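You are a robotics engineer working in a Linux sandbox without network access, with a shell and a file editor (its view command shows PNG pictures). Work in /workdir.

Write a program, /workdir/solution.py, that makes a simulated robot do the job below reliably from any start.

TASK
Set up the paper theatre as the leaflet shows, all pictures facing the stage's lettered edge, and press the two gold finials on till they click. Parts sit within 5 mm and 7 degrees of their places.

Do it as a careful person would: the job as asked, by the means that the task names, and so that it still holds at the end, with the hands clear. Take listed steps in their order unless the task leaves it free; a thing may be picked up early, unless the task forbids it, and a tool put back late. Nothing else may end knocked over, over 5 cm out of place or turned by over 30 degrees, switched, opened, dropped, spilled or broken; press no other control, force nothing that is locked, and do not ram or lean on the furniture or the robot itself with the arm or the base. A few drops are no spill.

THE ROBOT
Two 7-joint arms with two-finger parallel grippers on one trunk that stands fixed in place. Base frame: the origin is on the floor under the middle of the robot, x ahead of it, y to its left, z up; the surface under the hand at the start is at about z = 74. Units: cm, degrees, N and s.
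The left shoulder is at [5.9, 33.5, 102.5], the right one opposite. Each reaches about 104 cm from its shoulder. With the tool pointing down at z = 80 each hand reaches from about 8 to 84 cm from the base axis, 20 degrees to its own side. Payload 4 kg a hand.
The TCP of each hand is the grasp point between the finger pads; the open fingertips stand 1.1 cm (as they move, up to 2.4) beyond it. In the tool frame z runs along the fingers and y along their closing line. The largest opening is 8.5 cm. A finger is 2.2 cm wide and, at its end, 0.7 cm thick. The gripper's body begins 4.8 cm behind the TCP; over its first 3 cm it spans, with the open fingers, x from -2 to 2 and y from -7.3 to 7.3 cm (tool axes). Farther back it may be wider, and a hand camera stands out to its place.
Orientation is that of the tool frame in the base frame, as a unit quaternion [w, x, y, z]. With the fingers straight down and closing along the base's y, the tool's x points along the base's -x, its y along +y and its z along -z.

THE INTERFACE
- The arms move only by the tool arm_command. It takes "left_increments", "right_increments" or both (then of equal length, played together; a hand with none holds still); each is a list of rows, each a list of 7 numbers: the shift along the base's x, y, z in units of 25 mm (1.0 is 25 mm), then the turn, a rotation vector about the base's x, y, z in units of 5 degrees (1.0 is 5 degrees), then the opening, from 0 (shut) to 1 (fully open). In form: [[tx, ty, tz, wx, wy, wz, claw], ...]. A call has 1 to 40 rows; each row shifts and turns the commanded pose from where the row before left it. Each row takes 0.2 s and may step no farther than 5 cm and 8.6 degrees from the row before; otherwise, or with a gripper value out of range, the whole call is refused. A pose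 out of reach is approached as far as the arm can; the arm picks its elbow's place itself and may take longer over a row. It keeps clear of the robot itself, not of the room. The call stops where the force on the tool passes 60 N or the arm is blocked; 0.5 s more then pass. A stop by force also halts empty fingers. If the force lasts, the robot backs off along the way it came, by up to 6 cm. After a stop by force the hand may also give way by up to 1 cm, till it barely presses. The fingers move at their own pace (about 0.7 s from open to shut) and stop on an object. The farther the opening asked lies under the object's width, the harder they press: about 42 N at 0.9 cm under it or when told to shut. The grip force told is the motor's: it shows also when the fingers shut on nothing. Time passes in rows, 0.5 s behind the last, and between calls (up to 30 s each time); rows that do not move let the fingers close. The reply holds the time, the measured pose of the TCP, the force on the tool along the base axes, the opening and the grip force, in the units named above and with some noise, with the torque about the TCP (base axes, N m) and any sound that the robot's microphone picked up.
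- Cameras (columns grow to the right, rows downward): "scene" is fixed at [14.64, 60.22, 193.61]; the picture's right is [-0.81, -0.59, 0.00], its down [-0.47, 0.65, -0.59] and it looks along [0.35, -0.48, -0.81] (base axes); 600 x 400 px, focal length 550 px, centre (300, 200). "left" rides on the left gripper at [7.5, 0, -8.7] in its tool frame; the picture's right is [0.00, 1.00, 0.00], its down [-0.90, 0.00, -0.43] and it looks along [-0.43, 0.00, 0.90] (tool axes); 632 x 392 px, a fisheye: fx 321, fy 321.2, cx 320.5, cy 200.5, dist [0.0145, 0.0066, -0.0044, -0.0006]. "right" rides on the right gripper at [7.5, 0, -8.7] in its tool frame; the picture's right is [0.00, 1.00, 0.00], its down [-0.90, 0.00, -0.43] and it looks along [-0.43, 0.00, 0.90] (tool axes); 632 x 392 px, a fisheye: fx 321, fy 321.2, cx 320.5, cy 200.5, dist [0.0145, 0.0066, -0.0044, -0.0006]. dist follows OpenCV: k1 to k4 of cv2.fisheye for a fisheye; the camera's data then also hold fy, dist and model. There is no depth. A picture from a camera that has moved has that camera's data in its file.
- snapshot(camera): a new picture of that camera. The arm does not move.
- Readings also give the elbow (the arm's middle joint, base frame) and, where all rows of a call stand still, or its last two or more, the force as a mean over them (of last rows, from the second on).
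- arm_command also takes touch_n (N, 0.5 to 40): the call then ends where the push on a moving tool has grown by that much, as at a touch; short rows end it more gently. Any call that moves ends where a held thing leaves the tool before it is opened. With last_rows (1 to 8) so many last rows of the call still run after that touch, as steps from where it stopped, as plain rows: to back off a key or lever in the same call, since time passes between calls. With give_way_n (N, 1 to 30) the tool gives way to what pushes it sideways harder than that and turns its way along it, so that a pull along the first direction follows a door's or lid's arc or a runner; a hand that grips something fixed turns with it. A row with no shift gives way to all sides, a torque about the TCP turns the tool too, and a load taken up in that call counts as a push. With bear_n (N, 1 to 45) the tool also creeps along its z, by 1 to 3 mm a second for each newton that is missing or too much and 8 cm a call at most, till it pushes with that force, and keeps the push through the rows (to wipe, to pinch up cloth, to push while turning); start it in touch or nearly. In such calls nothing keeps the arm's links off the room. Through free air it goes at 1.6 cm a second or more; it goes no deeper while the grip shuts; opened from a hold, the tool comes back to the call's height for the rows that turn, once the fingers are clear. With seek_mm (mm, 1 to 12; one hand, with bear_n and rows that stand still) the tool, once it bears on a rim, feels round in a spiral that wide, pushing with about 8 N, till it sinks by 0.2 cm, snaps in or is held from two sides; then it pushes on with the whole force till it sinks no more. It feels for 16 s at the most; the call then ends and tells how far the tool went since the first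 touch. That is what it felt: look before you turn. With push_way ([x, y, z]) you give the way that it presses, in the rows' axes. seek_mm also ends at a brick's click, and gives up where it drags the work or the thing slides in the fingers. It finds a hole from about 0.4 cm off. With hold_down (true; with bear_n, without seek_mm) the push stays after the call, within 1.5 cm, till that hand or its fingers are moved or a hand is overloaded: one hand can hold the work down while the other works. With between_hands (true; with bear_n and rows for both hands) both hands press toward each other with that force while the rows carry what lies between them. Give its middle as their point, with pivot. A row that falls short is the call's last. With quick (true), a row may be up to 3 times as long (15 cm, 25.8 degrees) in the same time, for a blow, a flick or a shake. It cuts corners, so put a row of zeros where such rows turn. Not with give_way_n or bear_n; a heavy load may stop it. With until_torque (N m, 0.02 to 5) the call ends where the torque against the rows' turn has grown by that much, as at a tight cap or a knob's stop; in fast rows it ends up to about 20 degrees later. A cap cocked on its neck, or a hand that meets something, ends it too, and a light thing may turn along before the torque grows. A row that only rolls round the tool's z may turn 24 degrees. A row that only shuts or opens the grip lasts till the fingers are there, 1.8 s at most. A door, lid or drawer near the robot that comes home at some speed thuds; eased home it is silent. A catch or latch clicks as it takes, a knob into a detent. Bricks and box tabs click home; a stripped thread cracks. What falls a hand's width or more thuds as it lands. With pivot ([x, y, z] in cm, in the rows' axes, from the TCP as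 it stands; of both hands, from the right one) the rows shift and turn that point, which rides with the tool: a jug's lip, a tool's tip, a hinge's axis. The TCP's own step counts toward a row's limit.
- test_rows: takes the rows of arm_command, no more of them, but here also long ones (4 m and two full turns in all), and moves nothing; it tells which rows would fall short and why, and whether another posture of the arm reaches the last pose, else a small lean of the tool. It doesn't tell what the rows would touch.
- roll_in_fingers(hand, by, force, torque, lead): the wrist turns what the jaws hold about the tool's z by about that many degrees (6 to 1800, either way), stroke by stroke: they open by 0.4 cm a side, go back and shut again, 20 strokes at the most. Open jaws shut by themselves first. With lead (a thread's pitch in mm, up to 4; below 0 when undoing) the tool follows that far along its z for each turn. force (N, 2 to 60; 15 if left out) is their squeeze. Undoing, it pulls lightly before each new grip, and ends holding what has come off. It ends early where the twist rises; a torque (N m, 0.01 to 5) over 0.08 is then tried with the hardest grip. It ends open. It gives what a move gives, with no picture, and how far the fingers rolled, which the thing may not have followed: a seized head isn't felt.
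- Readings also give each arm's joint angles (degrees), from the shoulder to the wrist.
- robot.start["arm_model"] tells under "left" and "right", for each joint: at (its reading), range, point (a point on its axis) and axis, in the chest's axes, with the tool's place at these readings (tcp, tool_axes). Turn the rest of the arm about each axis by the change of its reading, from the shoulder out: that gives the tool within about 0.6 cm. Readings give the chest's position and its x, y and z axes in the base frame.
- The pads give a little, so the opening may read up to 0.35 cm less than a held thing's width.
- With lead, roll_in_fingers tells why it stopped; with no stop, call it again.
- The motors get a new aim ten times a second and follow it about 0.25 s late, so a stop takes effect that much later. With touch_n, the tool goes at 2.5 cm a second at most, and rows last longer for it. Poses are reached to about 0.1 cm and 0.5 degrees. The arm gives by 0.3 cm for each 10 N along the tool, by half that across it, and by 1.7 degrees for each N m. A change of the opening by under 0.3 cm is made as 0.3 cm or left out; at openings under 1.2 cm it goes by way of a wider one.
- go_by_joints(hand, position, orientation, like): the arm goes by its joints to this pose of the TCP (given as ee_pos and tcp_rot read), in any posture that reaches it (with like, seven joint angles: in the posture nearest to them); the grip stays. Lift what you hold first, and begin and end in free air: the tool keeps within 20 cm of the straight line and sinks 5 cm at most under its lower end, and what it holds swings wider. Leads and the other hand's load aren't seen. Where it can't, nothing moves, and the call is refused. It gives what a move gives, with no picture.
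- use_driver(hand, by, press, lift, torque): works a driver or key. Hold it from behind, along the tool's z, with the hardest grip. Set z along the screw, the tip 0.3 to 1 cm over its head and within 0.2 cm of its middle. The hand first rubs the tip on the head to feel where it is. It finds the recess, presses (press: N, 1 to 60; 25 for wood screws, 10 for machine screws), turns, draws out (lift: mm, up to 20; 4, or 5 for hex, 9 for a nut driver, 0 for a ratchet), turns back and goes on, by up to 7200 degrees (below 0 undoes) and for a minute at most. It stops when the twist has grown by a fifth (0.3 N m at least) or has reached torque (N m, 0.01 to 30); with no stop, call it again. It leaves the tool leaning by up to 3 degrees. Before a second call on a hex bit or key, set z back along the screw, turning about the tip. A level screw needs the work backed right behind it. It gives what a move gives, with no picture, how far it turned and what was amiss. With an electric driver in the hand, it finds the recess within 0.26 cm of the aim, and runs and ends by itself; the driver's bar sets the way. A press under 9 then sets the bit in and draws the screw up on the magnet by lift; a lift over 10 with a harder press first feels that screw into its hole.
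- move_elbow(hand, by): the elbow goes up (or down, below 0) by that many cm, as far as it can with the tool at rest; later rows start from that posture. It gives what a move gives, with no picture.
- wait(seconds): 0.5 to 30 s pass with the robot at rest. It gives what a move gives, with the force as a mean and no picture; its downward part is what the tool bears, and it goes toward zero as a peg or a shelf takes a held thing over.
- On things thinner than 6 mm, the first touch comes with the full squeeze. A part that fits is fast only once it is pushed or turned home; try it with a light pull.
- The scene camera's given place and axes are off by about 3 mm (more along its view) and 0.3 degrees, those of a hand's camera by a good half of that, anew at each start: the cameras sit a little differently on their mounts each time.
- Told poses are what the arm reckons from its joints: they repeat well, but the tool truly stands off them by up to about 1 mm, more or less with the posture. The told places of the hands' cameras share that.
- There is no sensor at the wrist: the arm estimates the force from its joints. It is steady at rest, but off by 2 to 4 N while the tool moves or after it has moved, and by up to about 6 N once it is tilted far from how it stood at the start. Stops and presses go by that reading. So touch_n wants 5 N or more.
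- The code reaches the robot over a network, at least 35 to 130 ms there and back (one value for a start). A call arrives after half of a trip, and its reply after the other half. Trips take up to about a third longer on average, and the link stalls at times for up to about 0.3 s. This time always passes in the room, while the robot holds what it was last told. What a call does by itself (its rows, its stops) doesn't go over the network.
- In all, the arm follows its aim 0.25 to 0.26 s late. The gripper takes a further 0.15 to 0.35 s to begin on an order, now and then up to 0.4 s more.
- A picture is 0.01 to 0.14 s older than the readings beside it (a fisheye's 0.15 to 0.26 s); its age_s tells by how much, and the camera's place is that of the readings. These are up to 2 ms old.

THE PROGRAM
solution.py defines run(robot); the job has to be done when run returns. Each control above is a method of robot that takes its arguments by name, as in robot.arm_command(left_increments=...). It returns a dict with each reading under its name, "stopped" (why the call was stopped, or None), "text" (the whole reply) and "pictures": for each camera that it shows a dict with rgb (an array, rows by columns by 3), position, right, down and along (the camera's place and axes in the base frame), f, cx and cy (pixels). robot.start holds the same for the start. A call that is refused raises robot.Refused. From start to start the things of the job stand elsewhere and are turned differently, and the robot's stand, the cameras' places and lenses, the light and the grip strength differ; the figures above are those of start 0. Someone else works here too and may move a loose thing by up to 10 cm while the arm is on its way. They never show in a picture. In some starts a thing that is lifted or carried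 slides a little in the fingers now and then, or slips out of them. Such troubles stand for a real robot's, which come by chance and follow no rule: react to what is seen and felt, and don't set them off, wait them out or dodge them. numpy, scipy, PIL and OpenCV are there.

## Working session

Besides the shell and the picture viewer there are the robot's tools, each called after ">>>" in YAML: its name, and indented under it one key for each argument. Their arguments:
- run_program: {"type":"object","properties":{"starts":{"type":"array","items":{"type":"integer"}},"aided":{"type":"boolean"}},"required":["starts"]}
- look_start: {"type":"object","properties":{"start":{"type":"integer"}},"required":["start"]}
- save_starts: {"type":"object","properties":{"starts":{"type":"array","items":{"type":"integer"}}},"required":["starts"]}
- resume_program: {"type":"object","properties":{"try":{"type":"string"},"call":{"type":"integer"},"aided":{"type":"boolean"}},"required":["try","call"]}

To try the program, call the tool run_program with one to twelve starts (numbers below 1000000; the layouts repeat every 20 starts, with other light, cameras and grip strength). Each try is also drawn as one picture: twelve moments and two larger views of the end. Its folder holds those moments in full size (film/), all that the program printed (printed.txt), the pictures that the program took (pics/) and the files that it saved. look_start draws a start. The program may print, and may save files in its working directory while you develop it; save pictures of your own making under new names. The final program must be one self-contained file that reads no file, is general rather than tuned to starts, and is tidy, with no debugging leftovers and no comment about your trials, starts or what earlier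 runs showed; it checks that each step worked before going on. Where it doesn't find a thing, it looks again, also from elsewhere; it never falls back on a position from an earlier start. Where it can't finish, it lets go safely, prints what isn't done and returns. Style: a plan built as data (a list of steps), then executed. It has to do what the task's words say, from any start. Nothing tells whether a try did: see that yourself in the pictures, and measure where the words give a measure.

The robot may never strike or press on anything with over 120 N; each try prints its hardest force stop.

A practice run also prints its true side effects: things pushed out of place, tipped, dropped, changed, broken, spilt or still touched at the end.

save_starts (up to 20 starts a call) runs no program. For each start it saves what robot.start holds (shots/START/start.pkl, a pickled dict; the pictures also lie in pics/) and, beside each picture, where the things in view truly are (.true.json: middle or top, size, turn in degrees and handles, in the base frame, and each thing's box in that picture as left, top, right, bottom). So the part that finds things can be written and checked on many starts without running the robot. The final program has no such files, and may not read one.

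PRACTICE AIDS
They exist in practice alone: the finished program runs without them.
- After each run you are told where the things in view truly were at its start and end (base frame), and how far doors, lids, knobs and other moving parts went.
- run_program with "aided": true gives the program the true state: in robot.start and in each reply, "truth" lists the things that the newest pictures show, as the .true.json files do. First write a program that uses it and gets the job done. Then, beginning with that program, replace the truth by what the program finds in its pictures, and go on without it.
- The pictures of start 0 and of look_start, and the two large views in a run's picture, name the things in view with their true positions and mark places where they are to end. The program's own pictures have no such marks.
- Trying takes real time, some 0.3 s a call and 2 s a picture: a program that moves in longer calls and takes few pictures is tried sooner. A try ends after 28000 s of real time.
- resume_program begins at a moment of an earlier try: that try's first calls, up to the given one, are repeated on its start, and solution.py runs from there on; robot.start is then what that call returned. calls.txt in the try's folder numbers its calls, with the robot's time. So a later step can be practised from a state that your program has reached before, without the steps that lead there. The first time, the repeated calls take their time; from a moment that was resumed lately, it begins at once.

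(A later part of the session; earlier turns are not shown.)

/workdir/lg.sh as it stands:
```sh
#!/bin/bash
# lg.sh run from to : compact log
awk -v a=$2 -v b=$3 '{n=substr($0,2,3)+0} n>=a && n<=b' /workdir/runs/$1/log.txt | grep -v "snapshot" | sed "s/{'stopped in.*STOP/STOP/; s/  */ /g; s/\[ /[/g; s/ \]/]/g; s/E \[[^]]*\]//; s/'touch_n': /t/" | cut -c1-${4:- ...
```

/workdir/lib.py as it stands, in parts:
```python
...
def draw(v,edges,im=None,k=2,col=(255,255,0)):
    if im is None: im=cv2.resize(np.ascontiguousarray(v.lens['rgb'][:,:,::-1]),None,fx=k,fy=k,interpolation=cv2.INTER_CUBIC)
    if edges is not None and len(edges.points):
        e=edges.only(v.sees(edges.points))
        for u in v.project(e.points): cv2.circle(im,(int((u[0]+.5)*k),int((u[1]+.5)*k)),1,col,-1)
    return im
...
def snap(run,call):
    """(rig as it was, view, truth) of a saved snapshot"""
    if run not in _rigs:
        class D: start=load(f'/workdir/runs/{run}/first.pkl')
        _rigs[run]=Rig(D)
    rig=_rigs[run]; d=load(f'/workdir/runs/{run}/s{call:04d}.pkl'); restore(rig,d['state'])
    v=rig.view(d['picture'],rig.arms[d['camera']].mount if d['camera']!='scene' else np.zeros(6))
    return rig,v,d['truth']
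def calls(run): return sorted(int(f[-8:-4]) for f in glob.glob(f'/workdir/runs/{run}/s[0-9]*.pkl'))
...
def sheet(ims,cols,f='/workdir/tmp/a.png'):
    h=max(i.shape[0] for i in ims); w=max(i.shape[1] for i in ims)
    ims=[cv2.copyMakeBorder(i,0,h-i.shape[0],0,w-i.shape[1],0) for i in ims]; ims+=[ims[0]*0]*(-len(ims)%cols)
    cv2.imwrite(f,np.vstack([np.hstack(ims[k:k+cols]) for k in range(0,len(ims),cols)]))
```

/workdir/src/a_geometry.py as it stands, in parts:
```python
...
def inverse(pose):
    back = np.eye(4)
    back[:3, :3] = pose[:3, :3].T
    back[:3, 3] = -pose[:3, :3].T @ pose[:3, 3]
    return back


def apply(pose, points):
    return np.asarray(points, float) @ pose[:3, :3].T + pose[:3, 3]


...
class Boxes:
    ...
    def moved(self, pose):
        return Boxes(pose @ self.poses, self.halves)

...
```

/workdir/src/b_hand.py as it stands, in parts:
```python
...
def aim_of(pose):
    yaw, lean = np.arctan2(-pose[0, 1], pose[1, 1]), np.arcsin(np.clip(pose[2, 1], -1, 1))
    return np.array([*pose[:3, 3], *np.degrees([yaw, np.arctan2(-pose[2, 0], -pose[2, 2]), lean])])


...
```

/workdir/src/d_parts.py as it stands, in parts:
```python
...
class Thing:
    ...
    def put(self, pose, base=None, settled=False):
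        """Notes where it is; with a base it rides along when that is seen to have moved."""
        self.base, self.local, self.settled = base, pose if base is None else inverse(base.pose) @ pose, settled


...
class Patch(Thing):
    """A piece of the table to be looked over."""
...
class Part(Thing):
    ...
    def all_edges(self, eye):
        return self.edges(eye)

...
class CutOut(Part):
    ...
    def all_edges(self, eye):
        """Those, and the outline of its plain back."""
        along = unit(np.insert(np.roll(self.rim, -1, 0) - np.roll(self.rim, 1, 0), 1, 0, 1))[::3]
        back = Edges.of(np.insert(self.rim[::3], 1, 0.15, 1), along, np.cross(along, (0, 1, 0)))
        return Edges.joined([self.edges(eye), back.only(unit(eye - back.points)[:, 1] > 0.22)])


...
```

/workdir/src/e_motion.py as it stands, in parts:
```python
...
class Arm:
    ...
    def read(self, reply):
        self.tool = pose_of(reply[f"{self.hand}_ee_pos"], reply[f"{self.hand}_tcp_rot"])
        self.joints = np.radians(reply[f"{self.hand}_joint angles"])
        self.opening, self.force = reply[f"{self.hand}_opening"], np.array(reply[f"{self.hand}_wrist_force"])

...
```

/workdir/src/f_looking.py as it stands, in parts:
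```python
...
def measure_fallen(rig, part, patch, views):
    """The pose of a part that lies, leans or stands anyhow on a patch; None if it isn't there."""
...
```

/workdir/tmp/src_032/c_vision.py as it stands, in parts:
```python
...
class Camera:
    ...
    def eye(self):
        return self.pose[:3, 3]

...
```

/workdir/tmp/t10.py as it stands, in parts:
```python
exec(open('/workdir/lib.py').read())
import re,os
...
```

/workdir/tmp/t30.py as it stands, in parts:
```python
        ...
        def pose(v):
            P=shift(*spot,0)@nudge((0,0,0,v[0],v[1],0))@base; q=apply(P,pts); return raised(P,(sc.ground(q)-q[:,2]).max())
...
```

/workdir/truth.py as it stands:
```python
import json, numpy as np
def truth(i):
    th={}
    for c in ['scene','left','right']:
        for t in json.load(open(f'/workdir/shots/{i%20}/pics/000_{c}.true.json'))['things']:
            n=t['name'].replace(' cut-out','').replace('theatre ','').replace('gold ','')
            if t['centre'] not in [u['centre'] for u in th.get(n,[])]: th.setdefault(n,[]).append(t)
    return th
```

```bash
cd /workdir; sed -n 1,110p src/z_debug.py; ls runs/034_start181 | head -8; ls tmp/t2[0-9].py tmp/t3*.py; grep -l measure_fallen tmp/*.py
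```

```text
# ================================================================ DEBUG LAYER
import pickle, time, traceback, base64, zlib
np.set_printoptions(precision=2, suppress=True, linewidth=200)
DBG = dict(call=0, t=0.0, snap=0, truth={}, rig=None, step=0)
_logf = open("log.txt", "w")


def log(*a, show=False):
    s = f"[{DBG['call']:3d} {DBG['t']:5.0f}] " + " ".join(str(x) for x in a)
    _logf.write(s + "\n"); _logf.flush()
    if show: print(s)


def state_of(rig):
    sc = rig.scene
    things = [sc.leaflet, *sc.slabs, *sc.parts.values()]
    return dict(wall=sc.wall, step=DBG['step'], call=DBG['call'],
                settled={t.name: t.settled for t in things}, things={t.name: (t.base and t.base.name, t.local) for t in things},
                arms={h: dict(tool=a.tool, joints=a.joints, opening=a.opening, asked=a.asked, sent=a.sent, mount=a.mount, camera=a.camera,
                              load=a.load and a.load.name, carried=a.carried) for h, a in rig.arms.items()})


def restore(rig, st, readings=True):
    sc = rig.scene
    things = {t.name: t for t in [sc.leaflet, *sc.slabs, *sc.parts.values()]}
    sc.wall = st['wall']
    for n, (b, l) in st['things'].items():
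        things[n].base, things[n].local, things[n].settled = things.get(b), l, st.get('settled', {}).get(n, b == 'stage')
    for h, d in st['arms'].items():
        for k, v in d.items():
            if readings or k not in ('tool', 'joints', 'opening'):
                setattr(rig.arms[h], k, things.get(v) if k == 'load' else v)


class Spy:
    def __init__(self, robot):
        self.r, self.Refused, self.start = robot, robot.Refused, RESUME['first'] if RESUME else robot.start
        DBG['first'] = {k: v for k, v in self.start.items()}
        pickle.dump(DBG['first'], open("first.pkl", "wb"))

    def __getattr__(self, name):
        def call(**kw):
            pred = None
            if name == 'arm_command' and not any('increments' not in k for k in kw):
                a = DBG['rig'].arms['left' if 'left_increments' in kw else 'right']
                q, P = a.joints, a.tool.copy()
                for r in np.array(kw[a.hand + '_increments']):
                    N = nudge([0, 0, 0, *r[3:6] * 5]) @ P; N[:3, 3] = P[:3, 3] + r[:3] * 2.5; P = N
                    q, pl = a.chain.follow(q, P)
                    if q is None: break
                pred = None if q is None else pl[3]
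                q0 = a.joints
            try: rep = getattr(self.r, name)(**kw)
            except self.Refused:
                log('REFUSED', name, kw); raise
            if pred is not None and not rep['stopped'] and len(kw[a.hand + '_increments']) > 3:
                DBG.setdefault('moves', []).append((DBG['call'] + 1, a.hand, q0, a.tool, kw[a.hand + '_increments'], rep[a.hand + '_joint angles'], rep[a.hand + '_elbow'], pred, rep['time'] - DBG['t']))
                pickle.dump(DBG['moves'], open('moves.pkl', 'wb'))
            DBG['call'] += 1
            DBG['t'] = rep.get('time', DBG['t'])
            for t in rep.get('truth', []) if isinstance(rep.get('truth'), list) else (rep.get('truth') or {}).get('things', []):
                DBG['truth'].setdefault(t['name'], {})[DBG['call']] = DBG['truth'].get(t['name'], {}).get(DBG['call'], []) + [t]
            if name == 'snapshot':
                DBG['snap'] += 1
                pic = rep['pictures'][kw['camera']]
                pickle.dump(dict(picture=pic, camera=kw['camera'], state=state_of(DBG['rig']), truth=rep.get('truth')), open(f"s{DBG['call']:04d}.pkl", "wb"))
                log('snapshot', kw['camera'])
            elif name != 'wait':
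                h = kw.get('hand') or ('left' if 'left_increments' in kw else 'right')
                opts = {k: v for k, v in kw.items() if 'increments' not in k and k not in ('hand', 'position', 'orientation', 'like')}
                if 'like' in kw: opts = f"J {np.round(rep[h + '_joint angles'])}" + (' LIKEOFF' if np.abs(np.subtract(rep[h + '_joint angles'], kw['like'])).max() > 10 else '')
                extra = {k: v for k, v in rep.items() if not k.startswith(('left', 'right', 'chest')) and k not in ('time', 'stopped', 'text', 'pictures', 'truth') and not k.startswith(('stopped in', 'stops so', 'hardest'))}
                log(name[:4], h[0], len(kw.get(h + '_increments', [])), opts or '', aim_of(pose_of(rep[h + '_ee_pos'], rep[h + '_tcp_rot'])),
                    'F', np.array(rep[h + '_wrist_force']).round(1), 'op', rep[h + '_opening'], rep[h + '_grasp_force'], 'E', np.round(rep[h + '_elbow']), '' if pred is None or rep['stopped'] or norm(pred - rep[h + '_elbow']) < 1.5 else f"OFF {norm(pred - rep[h + '_elbow']):.1f}", extra or '',
                    ('STOP ' + rep['stopped'][:90]) if rep['stopped'] else '')
            return rep
        return call


def true_of(name):
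    key = [k for k in DBG['truth'] if name.split()[-1 if 'post' in name or 'finial' in name else 0] in k]
    if not key: return None
    c = max(DBG['truth'][key[0]])
    return [(c, t['centre'], t['yaw'], t['tilt']) for t in DBG['truth'][key[0]][c]]


def overlay(tag, view, edges):
    im = cv2.resize(np.ascontiguousarray(view.lens['rgb'][:, :, ::-1]), None, fx=2, fy=2, interpolation=cv2.INTER_CUBIC)
    if len(edges.points):
        for u in view.project(edges.only(view.sees(edges.points)).points):
            cv2.circle(im, (int(2 * u[0] + 1), int(2 * u[1] + 1)), 1, (255, 255, 0), -1)
    cv2.imwrite(f"o{DBG['call']:04d}_{tag}.jpg", im)


_fit_pose = fit_pose
def fit_pose(edges_of, pose, views, leeway, spans=(0.5, 0.25, 0.1), screens=None):
    fit = _fit_pose(edges_of, pose, views, leeway, spans, screens)
    import sys
    who = sys._getframe(1).f_code.co_name
    if who not in ('<genexpr>', 'find_slabs', 'find_room', '<listcomp>', 'calibrate'):
        d = inverse(pose) @ fit.pose
        name = getattr(getattr(edges_of, '__self__', None), 'name', 'slab')
        log('fit', who, name, f"share {fit.share:.2f} n {fit.count}", 'moved', d[:3, 3], rotvec(d), 'at', fit.pose[:3, 3], round(yaw_of(fit.pose), 1),
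            '' if name == 'slab' else true_of(name) or '')
        overlay(name.replace(' ', '_'), views[-1], edges_of(apply(inverse(fit.pose), views[-1].eye)).moved(fit.pose))
    return fit


calls.txt
film
film.png
first.pkl
log.txt
moves.pkl
o0007_slab.jpg
o0037_cottage.jpg
tmp/t20.py
tmp/t21.py
tmp/t22.py
tmp/t23.py
tmp/t24.py
tmp/t25.py
tmp/t3.py
tmp/t30.py
tmp/t31.py
tmp/t32.py
tmp/solution_032.py
tmp/t32.py
```

```bash
cd /workdir; sed -n 1,95p src/e_motion.py | cut -c1-170; cat lib.py
```

```text
# ---------------------------------------------------------------- the scene

TABLE_AND_MAST = Boxes.spanning((-20, 130, -100, 150, TABLE_Z - 10, TABLE_Z), (-15, 6, -5, 5, 0, 250))
SHOULDERS = Boxes.spanning((-5, 17, -50, 50, TABLE_Z, 115))

# The room that the hands leave to the right wall, the leaflet and the kit till they have been seen.
UNSEEN_WALL = -56.0
UNSEEN_LEAFLET = Boxes.spanning((-34, 34, 0, 20, 0, 31)).moved(placed(80, 0, TABLE_Z, -90) @ turn(0, -32))
UNSEEN_KIT = Boxes.spanning((38, 110, -60, 60, TABLE_Z, TABLE_Z + 21))


def bulk_of(things):
    return sum((thing.boxes.moved(thing.pose) for thing in things), Boxes())


class Scene:
    """The room and the kit, as last seen."""

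    def __init__(self):
        self.wall, self.leaflet = UNSEEN_WALL, Leaflet()
        self.stage = Slab("stage", STAGE_SIZE, WOOD_TO_TABLE, STAGE_HOLLOWS)
        self.boards = [Slab(name, BOARD_SIZE, GREY_TO_TABLE, extras=RAILS if "arch" in BOARDS[name] else Boxes())
                       for name in BOARDS]
        self.slabs = [self.stage, *self.boards]
        cut_outs = [(Backdrop if name == "backdrop" else CutOut)(name) for name in SLOTS]
        self.parts = {part.name: part for part in [*cut_outs, *map(Post, POSTS), Arch(), *map(Finial, FINIALS)]}
        for part in self.parts.values():
            part.base, part.local = self.home_of(part)

    def home_of(self, part):
        """The board that carries a part as the kit comes, and its pose on that."""
        for board in self.boards:
            if part.name in BOARDS[board.name]:
                return board, placed(*BOARDS[board.name][part.name])
        return None, None

    def standing(self, *but):
        """The parts whose places are known."""
        return [part for part in self.parts.values() if part.pose is not None and part not in but]

    def riders(self, slab):
        return [part for part in self.parts.values() if part.base is slab]

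    def place_of(self, part):
        """Where a part belongs: in the stage, on the pegs as they were seen to lean, or on the arch as it was seen."""
        place, arch, posts = self.stage.pose @ PLACES[part.name], self.parts["arch"], [self.parts[post] for post in POSTS]
        if part.name in FINIALS and arch.base is self.stage:
            place[:2, 3] = (arch.pose @ inverse(PLACES["arch"]) @ PLACES[part.name])[:2, 3]
        if part is arch and all(post.base is self.stage for post in posts):
            pegs = apply(inverse(place), [apply(post.pose, POST_HEIGHT * UP) for post in posts])
            place = place @ placed(*pegs.mean(0)[:2], 0, np.degrees((pegs[0, 1] - pegs[1, 1]) / (2 * POST_X)))
        return place

    def ground(self, spots):
        """The height of the table or slab under each of these points."""
        heights = np.full(len(spots), TABLE_Z)
        for slab in self.slabs:
            local = apply(inverse(slab.pose), np.insert(spots[:, :2], 2, slab.top, 1))
            heights[(np.abs(local) < slab.size / 2).all(1)] = slab.top
        return heights

    def furniture(self):
        room = TABLE_AND_MAST + Boxes.spanning((-50, 130, self.wall - 30, self.wall, 0, 250))
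        room += UNSEEN_LEAFLET if self.leaflet.pose is None else bulk_of([self.leaflet])
        return room + (UNSEEN_KIT if any(slab.pose is None for slab in self.slabs) else bulk_of(self.slabs))

    def screens(self, *but):
        """What may hide a thing from a camera."""
        slabs = [slab for slab in self.slabs if slab.pose is not None and slab not in but]
        return bulk_of(self.standing(*but)) + bulk_of(slabs).moved(shift(z=-0.2))


# ---------------------------------------------------------------- planning moves

STRIDE, SWING = 1.5, 2.7        # spacing of the poses that are checked along a way
TIGHT, ROOMY = 0.2, 1.5         # clearance wanted next to the work and on the way
LEAST_SPARE = 0.5               # how much the arm stays short of its full stretch
WRIST_PACE = 10                 # degrees a row for a wrist joint; beyond that the elbow's way can't be foreseen
TWISTS = (0, -15, 15, -30, 30, -45, 45)
HALTS = ((8, 0, 92, 0, 80), (2, 0, 80, 0, 98))      # the second to sixth joint with the hand high above the table
SWAY = 25.0                     # how far a load may tip, in a leap, off the straight way between its two attitudes
LINK_RADIUS = 7.5
KIT_TOP = 98.0

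# A move by the joints, to a tool pose in a given posture.
Leap = namedtuple("Leap", "pose joints")


class Arm:
    """One arm: its last readings, the pose it was sent to, its camera, and its load (at 'carried' in the tool's frame)."""

    def __init__(self, hand, start):
        self.hand, self.side, self.lens = hand, 1 if hand == "left" else -1, start["pictures"][hand]
"""Loads the sources for offline tests."""
import sys, glob, pickle, time
sys.path.insert(0,'/workdir')
from truth import truth
for f in sorted(glob.glob('/workdir/src/[a-h]_*.py')): exec(compile(open(f).read(),f,'exec'))
np.set_printoptions(precision=2,suppress=True,linewidth=200)
def load(f): return pickle.load(open(f,'rb'))
def draw(v,edges,im=None,k=2,col=(255,255,0)):
    if im is None: im=cv2.resize(np.ascontiguousarray(v.lens['rgb'][:,:,::-1]),None,fx=k,fy=k,interpolation=cv2.INTER_CUBIC)
    if edges is not None and len(edges.points):
        e=edges.only(v.sees(edges.points))
        for u in v.project(e.points): cv2.circle(im,(int((u[0]+.5)*k),int((u[1]+.5)*k)),1,col,-1)
    return im
def true_scene(scene,i):
    T=truth(i); st=T['stage'][0]; out={scene.stage:placed(*st['centre'][:2],77,st['yaw'])}
    for b,n,o in ((scene.boards[0],'toadstool',(4,-11)),(scene.boards[1],'snail',(-8.5,-8))):
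        t=T[n][0]; out[b]=placed(*t['centre'][:2],75.6,t['yaw'])@shift(-o[0],-o[1])
    return out
class Dummy:
    def __init__(s,i): s.start=load(f'/workdir/shots/{i}/start.pkl')
exec(open('/workdir/src/z_debug.py').read().split("def state_of")[1].split("class Spy")[0].join(["def state_of",""]))
_rigs={}
def snap(run,call):
    """(rig as it was, view, truth) of a saved snapshot"""
    if run not in _rigs:
        class D: start=load(f'/workdir/runs/{run}/first.pkl')
        _rigs[run]=Rig(D)
    rig=_rigs[run]; d=load(f'/workdir/runs/{run}/s{call:04d}.pkl'); restore(rig,d['state'])
    v=rig.view(d['picture'],rig.arms[d['camera']].mount if d['camera']!='scene' else np.zeros(6))
    return rig,v,d['truth']
def calls(run): return sorted(int(f[-8:-4]) for f in glob.glob(f'/workdir/runs/{run}/s[0-9]*.pkl'))
def ortho(v,c,half,s,up=UP,step=.5,g=.7):
    """picture around point c on the plane facing the eye"""
    from cam import grid,gamma
    d=unit(c-v.eye); ex=unit(np.cross(d,up)); ey=np.cross(ex,d)
    u,w=np.meshgrid(np.arange(-half[0],half[0],1/s),np.arange(half[1],-half[1],-1/s))
    px=v.project(c+u[...,None]*ex+w[...,None]*ey).astype(np.float32)
    im=gamma(cv2.remap(np.ascontiguousarray(v.lens['rgb'][:,:,::-1]),px[...,0],px[...,1],cv2.INTER_CUBIC),g)
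    return grid(im,(-half[0],half[0]),(-half[1],half[1]),s,step) if step else im
def sheet(ims,cols,f='/workdir/tmp/a.png'):
    h=max(i.shape[0] for i in ims); w=max(i.shape[1] for i in ims)
    ims=[cv2.copyMakeBorder(i,0,h-i.shape[0],0,w-i.shape[1],0) for i in ims]; ims+=[ims[0]*0]*(-len(ims)%cols)
    cv2.imwrite(f,np.vstack([np.hstack(ims[k:k+cols]) for k in range(0,len(ims),cols)]))
```

```bash
cd /workdir; cat > tmp/t33.py <<'E'
"""t33.py run call part [x y]: measure_fallen on the four views that end at this call"""
exec(open('/workdir/lib.py').read())
import cProfile,pstats
run,call,name=sys.argv[1],int(sys.argv[2]),sys.argv[3]
cs=[c for c in calls(run) if c<=call][-4:]
vs=[snap(run,c)[1] for c in cs]; rig=snap(run,call)[0]; part=rig.scene.parts[name]; part.put(None)
if len(sys.argv)>4: xy=np.array(sys.argv[4:6],float)
else:
    A=sum(np.eye(3)-np.outer(v.pose[:3,2],v.pose[:3,2]) for v in vs); b=sum((np.eye(3)-np.outer(v.pose[:3,2],v.pose[:3,2]))@v.eye for v in vs); xy=np.linalg.solve(A,b)[:2]
print(cs,xy)
pr=cProfile.Profile(); pr.enable(); t0=time.time()
P=measure_fallen(rig,part,Patch(*xy),vs); pr.disable()
print(time.time()-t0, None if P is None else aim_of(P))
pstats.Stats(pr).sort_stats('cumtime').print_stats(14)
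sheet([draw(v,None if P is None else part.all_edges(apply(inverse(P),v.eye)).moved(P),k=1) for v in vs],2)
E
timeout 500 python3 tmp/t33.py 034_start186 235 backdrop 2>&1 | cut -c1-150 | grep -v '^$'
```

```text
[226, 229, 232, 235] [58.05 -3.92]
160.89097023010254 None
         26490736 function calls (26476939 primitive calls) in 160.821 seconds
   Ordered by: cumulative time
   List reduced from 252 to 14 due to restriction <14>
   ncalls  tottime  percall  cumtime  percall filename:lineno(function)
        1    0.003    0.003  160.891  160.891 /workdir/src/f_looking.py:265(measure_fallen)
       59    1.681    0.028  131.221    2.224 /workdir/src/f_looking.py:271(guesses)
     4104    7.038    0.002  119.914    0.029 /workdir/src/c_vision.py:236(match_poses)
    14414   42.800    0.003   42.800    0.003 {GaussianBlur}
   463050   11.312    0.000   33.682    0.000 /workdir/src/c_vision.py:38(project)
      174    0.048    0.000   29.665    0.170 /workdir/src/c_vision.py:180(fit_pose)
  1311156   28.504    0.000   28.504    0.000 {method 'reduce' of 'numpy.ufunc' objects}
   673409    0.663    0.000   23.759    0.000 /workdir/src/a_geometry.py:93(norm)
      692    0.202    0.000   21.435    0.031 {built-in method scipy.optimize._minpack._lmder}
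```

View /workdir/tmp/a.png

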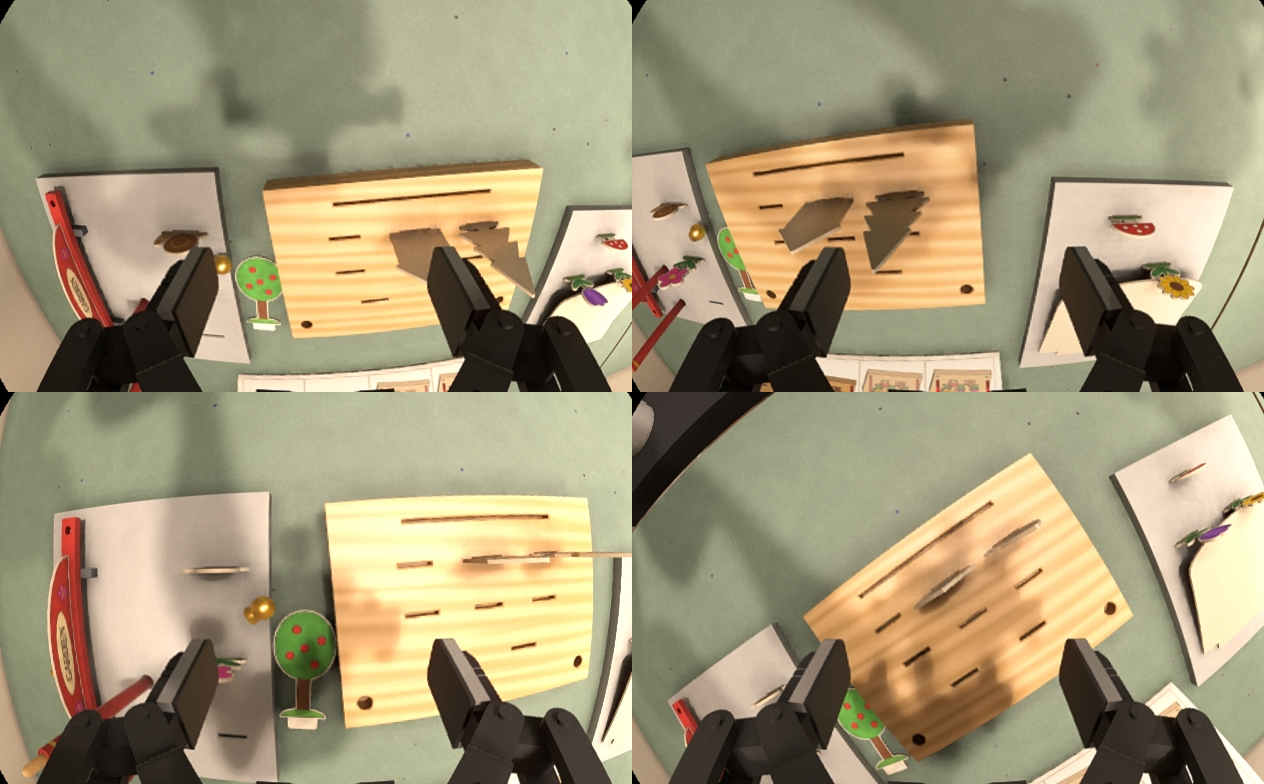

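```bash
cd /workdir; grep -n "def norm" -A3 src/a_geometry.py; grep -n "^import\|^from" src/a_geometry.py; ./lg.sh 034_start190 404 470 150 | grep -v "fit \|snapshot" | head -50; sed -n '/^class Rig/,$p' src/e_motion.py | sed -n '/def route/,$p'
```

```text
93:def norm(vectors):
94-    return np.linalg.norm(vectors, axis=-1)
95-
96-
6:from collections import namedtuple
7:from contextlib import suppress
8:from functools import cache, partial
9:from heapq import heappop, heappush
10:from itertools import cycle, groupby, islice, pairwise, product, starmap
12:import cv2
13:import numpy as np
14:from scipy.optimize import least_squares
15:from scipy.spatial.transform import Rotation
[405 956] arm_ r 1 [66.74 -6.5 87.19 -120.07 -20.02 0.11] F [-1.4 0.7 1.] op 2.59 0.0  
[406 958] arm_ r 6 [70.69 -5.93 84.46 -96.66 -0.05 5.11] F [-1.6 0. 0.2] op 2.59 0.1  
[409 961] arm_ r 4 {t12} [71.03 -6.02 80.46 -96.68 -0.4 5.42] F [-0.3 0.1 -0.1] op 2.59 0.1  
[410 964] arm_ r 9 {t6} [71.16 -6.01 79.5 -96.68 -0.4 5.42] F [-1.5 -0.1 4.7] op 2.63 0.7  
[411 965] arm_ r 1 [71.1 -5.92 79.5 -96.83 -0.24 5.43] F [-2.3 0.1 4.6] op 1.37 38.4  
[412 966] arm_ r 3 [71.14 -5.96 81.33 -96.84 -0.41 5.42] F [1.4 -0.3 0.] op 1.37 38.5  
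[413 970] arm_ r 10 [69.65 -6.67 110.3 -97.39 -4.22 12.26] F [1.3 -0.8 0.3] op 1.37 39.1  
[414 980] go_b r 0 J [41. -8. -17. 133. 77. 47. -112.] [42.02 -15.98 110.32 179.98 -59.9 0.26] F [-1.6 1.1 0.5] op 1.37 38.5  
[415 981] arm_ r 3 [42.01 -15.99 107.92 -180. -60.26 0.] F [-1.3 1.4 0.3] op 1.37 38.3  
[416 984] arm_ l 12 [44.56 -0.74 114.58 60.01 -40.04 0.16] F [-0.8 2.1 -1.2] op 8.53 0.1  
[419 988] arm_ l 12 [40.01 40.01 104.99 59.9 0.14 -0.21] F [-1. 0.9 1.9] op 8.53 0.1  
[419 988] TROUBLE the right hand has no free way
[420 998] arm_ r 7 [41.94 -15.94 117.98 179.9 -60.41 -0.06] F [-0.8 1.1 -1.] op 1.37 38.9  
[421 1002] go_b r 0 J [16. 13. -14. 68. 3. 100. -28.] [41.96 -15.96 117.96 180. -0.11 0.23] F [-0.1 0.4 -0.2] op 1.37 38.6  
[422 1011] go_b r 0 J [-8. 3. -3. 79. 0. 98. 125.] [39.03 -36.02 117.99 -60.26 0.12 -0.2] F [-0.6 -0.8 0.2] op 1.37 38.5  
[423 1012] arm_ r 5 [38.97 -35.98 104.97 -59.75 0.04 0.16] F [0.9 -0.2 -0.1] op 1.37 38.6  
[424 1015] arm_ l 10 [52. 16.9 104. 0.12 4.93 0.11] F [-1.8 2.2 0.5] op 8.53 0.0  
[427 1016] STEP 12 set_part right first post cpu 398
[428 1021] arm_ l 10 [40.04 40.09 105.03 60. 0. 0.] F [-0.4 1.1 1.1] op 8.53 0.0  
[429 1023] arm_ r 5 [38.97 -35.99 118.01 -59.75 -0.06 0.1] F [0.5 -0.2 0.5] op 1.37 39.6  
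[430 1032] go_b r 0 J [10. 13. -21. 68. 5. 100. -30.] [42. -16.02 117.98 -180. 0.11 0.] F [0.2 0.2 0.4] op 1.37 39.2  
[431 1036] go_b r 0 J [29. -16. -23. 122. 60. 46. -88.] [42.02 -15.97 117.98 179.96 -60.57 -0.16] F [-0.4 0.7 -0.3] op 1.37 39.4  
[432 1038] arm_ r 7 [41.98 -16. 107.98 179.96 -60.57 -0.16] F [-0.8 1.4 -0.7] op 1.37 39.0  
[433 1042] arm_ l 12 [44.52 -0.75 114.66 59.93 -40.14 -0.08] F [-1.6 2.2 -1.7] op 8.53 0.0  
[436 1046] arm_ l 12 [40.02 40.01 105.03 60. 0.2 -0.11] F [-0.9 0.6 1.8] op 8.53 0.1  
[436 1046] TROUBLE the right hand has no free way
[437 1056] arm_ r 7 [41.99 -15.99 118.02 179.86 -60.57 -0.21] F [-0.5 1.3 0.9] op 1.37 38.8  
[438 1060] go_b r 0 J [9. 13. -23. 68. 5. 100. -30.] [41.98 -16.01 117.98 179.66 -0.11 -0.11] F [-0.6 -0.1 0.1] op 1.37 38.9  
[439 1068] go_b r 0 J [-8. 3. -3. 79. 0. 98. 125.] [38.99 -35.99 117.98 -60. -0. 0.] F [0.1 0.7 0.8] op 1.37 39.2  
[440 1070] arm_ r 5 [38.97 -36.01 105.02 -59.9 -0.1 -0.06] F [0. 0.6 0.5] op 1.37 38.6  
[441 1072] arm_ l 10 [51.93 16.98 104.04 -0. 5.16 0.] F [-1.4 1.8 1.8] op 8.53 0.0  
[444 1074] STEP 12 set_part right first post cpu 409
[445 1079] arm_ l 10 [39.96 39.97 105. 60. 0. 0.] F [-0.5 0.3 0.6] op 8.53 0.1  
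[446 1081] arm_ r 5 [38.98 -36.01 117.95 -60. -0. 0.] F [0.7 0.8 -0.3] op 1.37 39.2  
[447 1090] go_b r 0 J [10. 13. -21. 68. 5. 100. -29.] [41.99 -15.99 118. -179.77 -0.11 0.] F [0.2 0. 0.] op 1.37 39.1  
[448 1094] go_b r 0 J [29. -16. -24. 122. 59. 47. -87.] [41.98 -15.98 117.97 179.98 -60.41 0.26] F [0.6 1.2 0.1] op 1.37 38.4  
[449 1096] arm_ r 7 [42.02 -15.97 107.97 179.96 -60.67 -0.16] F [-2.3 1.3 0.3] op 1.37 39.1  
[450 1099] arm_ l 12 [44.54 -0.74 114.74 59.85 -39.81 -0.02] F [-2.7 1.6 -2.2] op 8.53 0.1  
[453 1104] arm_ l 12 [40.03 39.99 105.01 60. -0.3 0.17] F [-1.6 1. 0.3] op 8.53 0.1  
[453 1104] TROUBLE the right hand has no free way
[454 1114] arm_ r 7 [42. -15.97 118.03 179.96 -60.77 -0.16] F [-1.3 -0.1 0.7] op 1.37 38.8  
[455 1118] go_b r 0 J [8. 13. -23. 68. 5. 100. -30.] [41.98 -15.98 118.03 179.89 -0.11 -0.11] F [0.5 -0.3 0.1] op 1.37 38.4  
[456 1127] go_b r 0 J [-10. 3. -5. 79. 0. 98. 125.] [38.99 -36.03 118.01 -60.1 -0. 0.] F [0.2 0.9 -1.] op 1.37 38.6  
[457 1128] arm_ r 5 [38.97 -35.97 104.98 -60.1 -0. 0.] F [-0.1 -0.6 0.6] op 1.37 38.7  
[458 1131] arm_ l 10 [51.98 16.98 103.95 -0.01 5.16 -0.23] F [-0.5 2.2 2.2] op 8.53 0.1  
[461 1132] GIVEN UP ['right', 'first post']
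[462 1139] arm_ r 12 [30.57 -21.39 86.22 -24.01 -71.92 0.27] F [-0.3 -1.2 0.] op 1.37 38.4  
[463 1140] arm_ r 5 {t8} [30.59 -21.41 84.4 -24.17 -71.93 0.29] F [-0.3 -2.1 5.5] op 1.37 38.5  
[464 1142] arm_ r 1 [30.6 -21.42 84.4 -24.01 -71.92 0.27] F [-0.1 -1.9 1.5] op 2.52 0.1  
[465 1143] arm_ r 2 [30.55 -21.42 86.27 -24.18 -71.84 0.31] F [0.9 -1. -1.1] op 2.52 0.0  
    def route(self, arm, goal):
        return Planner(arm, self.obstacles(arm), arm.opening, arm.load_points()).route(arm.tool, arm.joints, goal)

    def follow(self, arm, way, **options):
        for leaping, steps in groupby(way, lambda step: isinstance(step, Leap)):
            if leaping:
                for leap in steps:
                    self.leap(arm, *leap)
            elif self.drive(arm, list(steps), still=0 if options else 1, **options)["stopped"]:
                raise Trouble(f"the {arm.hand} hand touched something on its way")

    def go(self, arm, *goals):
        """Goes to the first of these poses to which there is a free way, and tells its index."""
        for index, goal in enumerate(goals):
            route = self.route(arm, goal)
            if route is not None:
                self.follow(arm, route[0])
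                return index
        raise Trouble(f"the {arm.hand} hand has no free way")

    def back_off(self, arm):
        """Draws the hand away from the work and from what may stand unseen between its fingers: up, or else backward."""
        rise = min(KIT_TOP - arm.bulk().outline()[:, 2].min(), 12)
        room = partial(self.obstacles(arm).clearance, opening=arm.opening, load=arm.load_points())
        for way in (rise * UP, -7 * arm.tool[:3, 2]) if rise > 1 else ():
            poses = [arm.chain.drawn_in(shift(*offset) @ arm.tool, LEAST_SPARE) for offset in np.linspace(0, way, 9)[1:]]
            if min(map(room, poses)) > min(TIGHT, room(arm.tool) - 0.5):
                return self.drive(arm, poses, touch_n=20)

    def rest(self, arm):
        """Takes the hand out of the other's way."""
        if gap(arm.tool, RESTS[arm.hand])[0] > 2:
            self.go(arm, RESTS[arm.hand])
```

```bash
cd /workdir; ./lg.sh 034_start191 244 356 170 | grep -v "snapshot\|fit measure_fallen\|go_b" | grep -n "t6\|t12\|TROUBLE\|op [0-9.]* [1-4][0-9]\.\|find_fallen" | cut -c1-190 | head -40; ls runs/034_start191/o0245*; ls runs/034_start186/o0133*
```

```text
1:[245 480] fit find_fallen toadstool share 0.94 n 708 moved [0. 0.03 -0.01] [0.41 -0.1 0.83] at [53.71 36.23 75.83] -85.0 [(245, [56.4, 36.3, 75.7], -85.0, 90)]
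4:[250 496] arm_ l 4 {t12} [56.5 36.43 78.07 -175.08 1.23 -0.63] F [0.6 -2.1 -0.1] op 6.69 0.0  
5:[251 498] arm_ l 9 {t6} [56.55 36.48 77.37 -175.08 1.24 -0.51] F [1.1 -0.2 2.4] op 6.69 0.1  STOP stopped in row 8 (left hand): the force on the tool changed by as much a
9:[254 503] TROUBLE the fingers missed the toadstool
19:[282 587] fit find_fallen toadstool share 0.88 n 668 moved [0.04 0.01 -0.01] [-0.16 -0.35 1.44] at [53.71 36.35 75.79] -84.6 [(282, [56.4, 36.5, 75.7], -85.0, 90)]
22:[287 602] arm_ l 4 {t12} [56.53 36.53 78.06 -174.28 0.73 -1.41] F [-0.8 -1.1 0.6] op 6.72 0.1  
23:[288 604] arm_ l 9 {t6} [56.54 36.55 77.38 -174.39 0.52 -1.06] F [-1.3 0.2 2.1] op 6.72 0.1  STOP stopped in row 9 (left hand): the force on the tool changed by as much a
26:[290 607] TROUBLE stopped in row 1 (left hand): the held thing left the tool; the commanded pose is now the measured one
36:[318 692] fit find_fallen toadstool share 0.90 n 684 moved [0. 0.04 -0.01] [0.46 0.11 1.09] at [53.69 36.92 75.81] -84.4 [(318, [56.4, 37.1, 75.7], -85.0, 90)]
39:[323 707] arm_ l 4 {t12} [56.49 37.15 77.99 -174.16 1.23 -0.64] F [0.3 0. 0.] op 6.69 0.0  
40:[324 709] arm_ l 9 {t6} [56.52 37.19 77.35 -174.16 1.12 -0.52] F [0.8 -0.4 1.8] op 6.69 0.3  STOP stopped in row 9 (left hand): the force on the tool changed by as much a
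42:[326 711] arm_ l 1 [56.55 37.23 77.67 -174.27 1.01 -0.51] F [1. -0.3 4.1] op 5.47 17.7  
43:[327 712] arm_ l 3 [56.51 37.16 79.59 -174.16 1.12 -0.52] F [0.7 -1. 0.1] op 5.47 17.4  
47:[333 745] TROUBLE the toadstool slipped out of the fingers
68:[354 781] arm_ r 4 {t12} [56.44 -20.94 79.68 -89.15 -10.15 -1.31] F [1.4 -0.6 1.7] op 1.44 0.0  
69:[355 782] arm_ r 1 [56.44 -20.95 79.68 -89.15 -10.15 -1.31] F [1.3 -0.6 1.8] op 0.29 18.0  
70:[356 784] arm_ r 3 [56.44 -20.96 81.76 -89.08 -10.08 -1.22] F [-0.2 -1. 0.9] op 0.32 18.0  
runs/034_start191/o0245_toadstool.jpg
runs/034_start186/o0133_apple_tree.jpg
```

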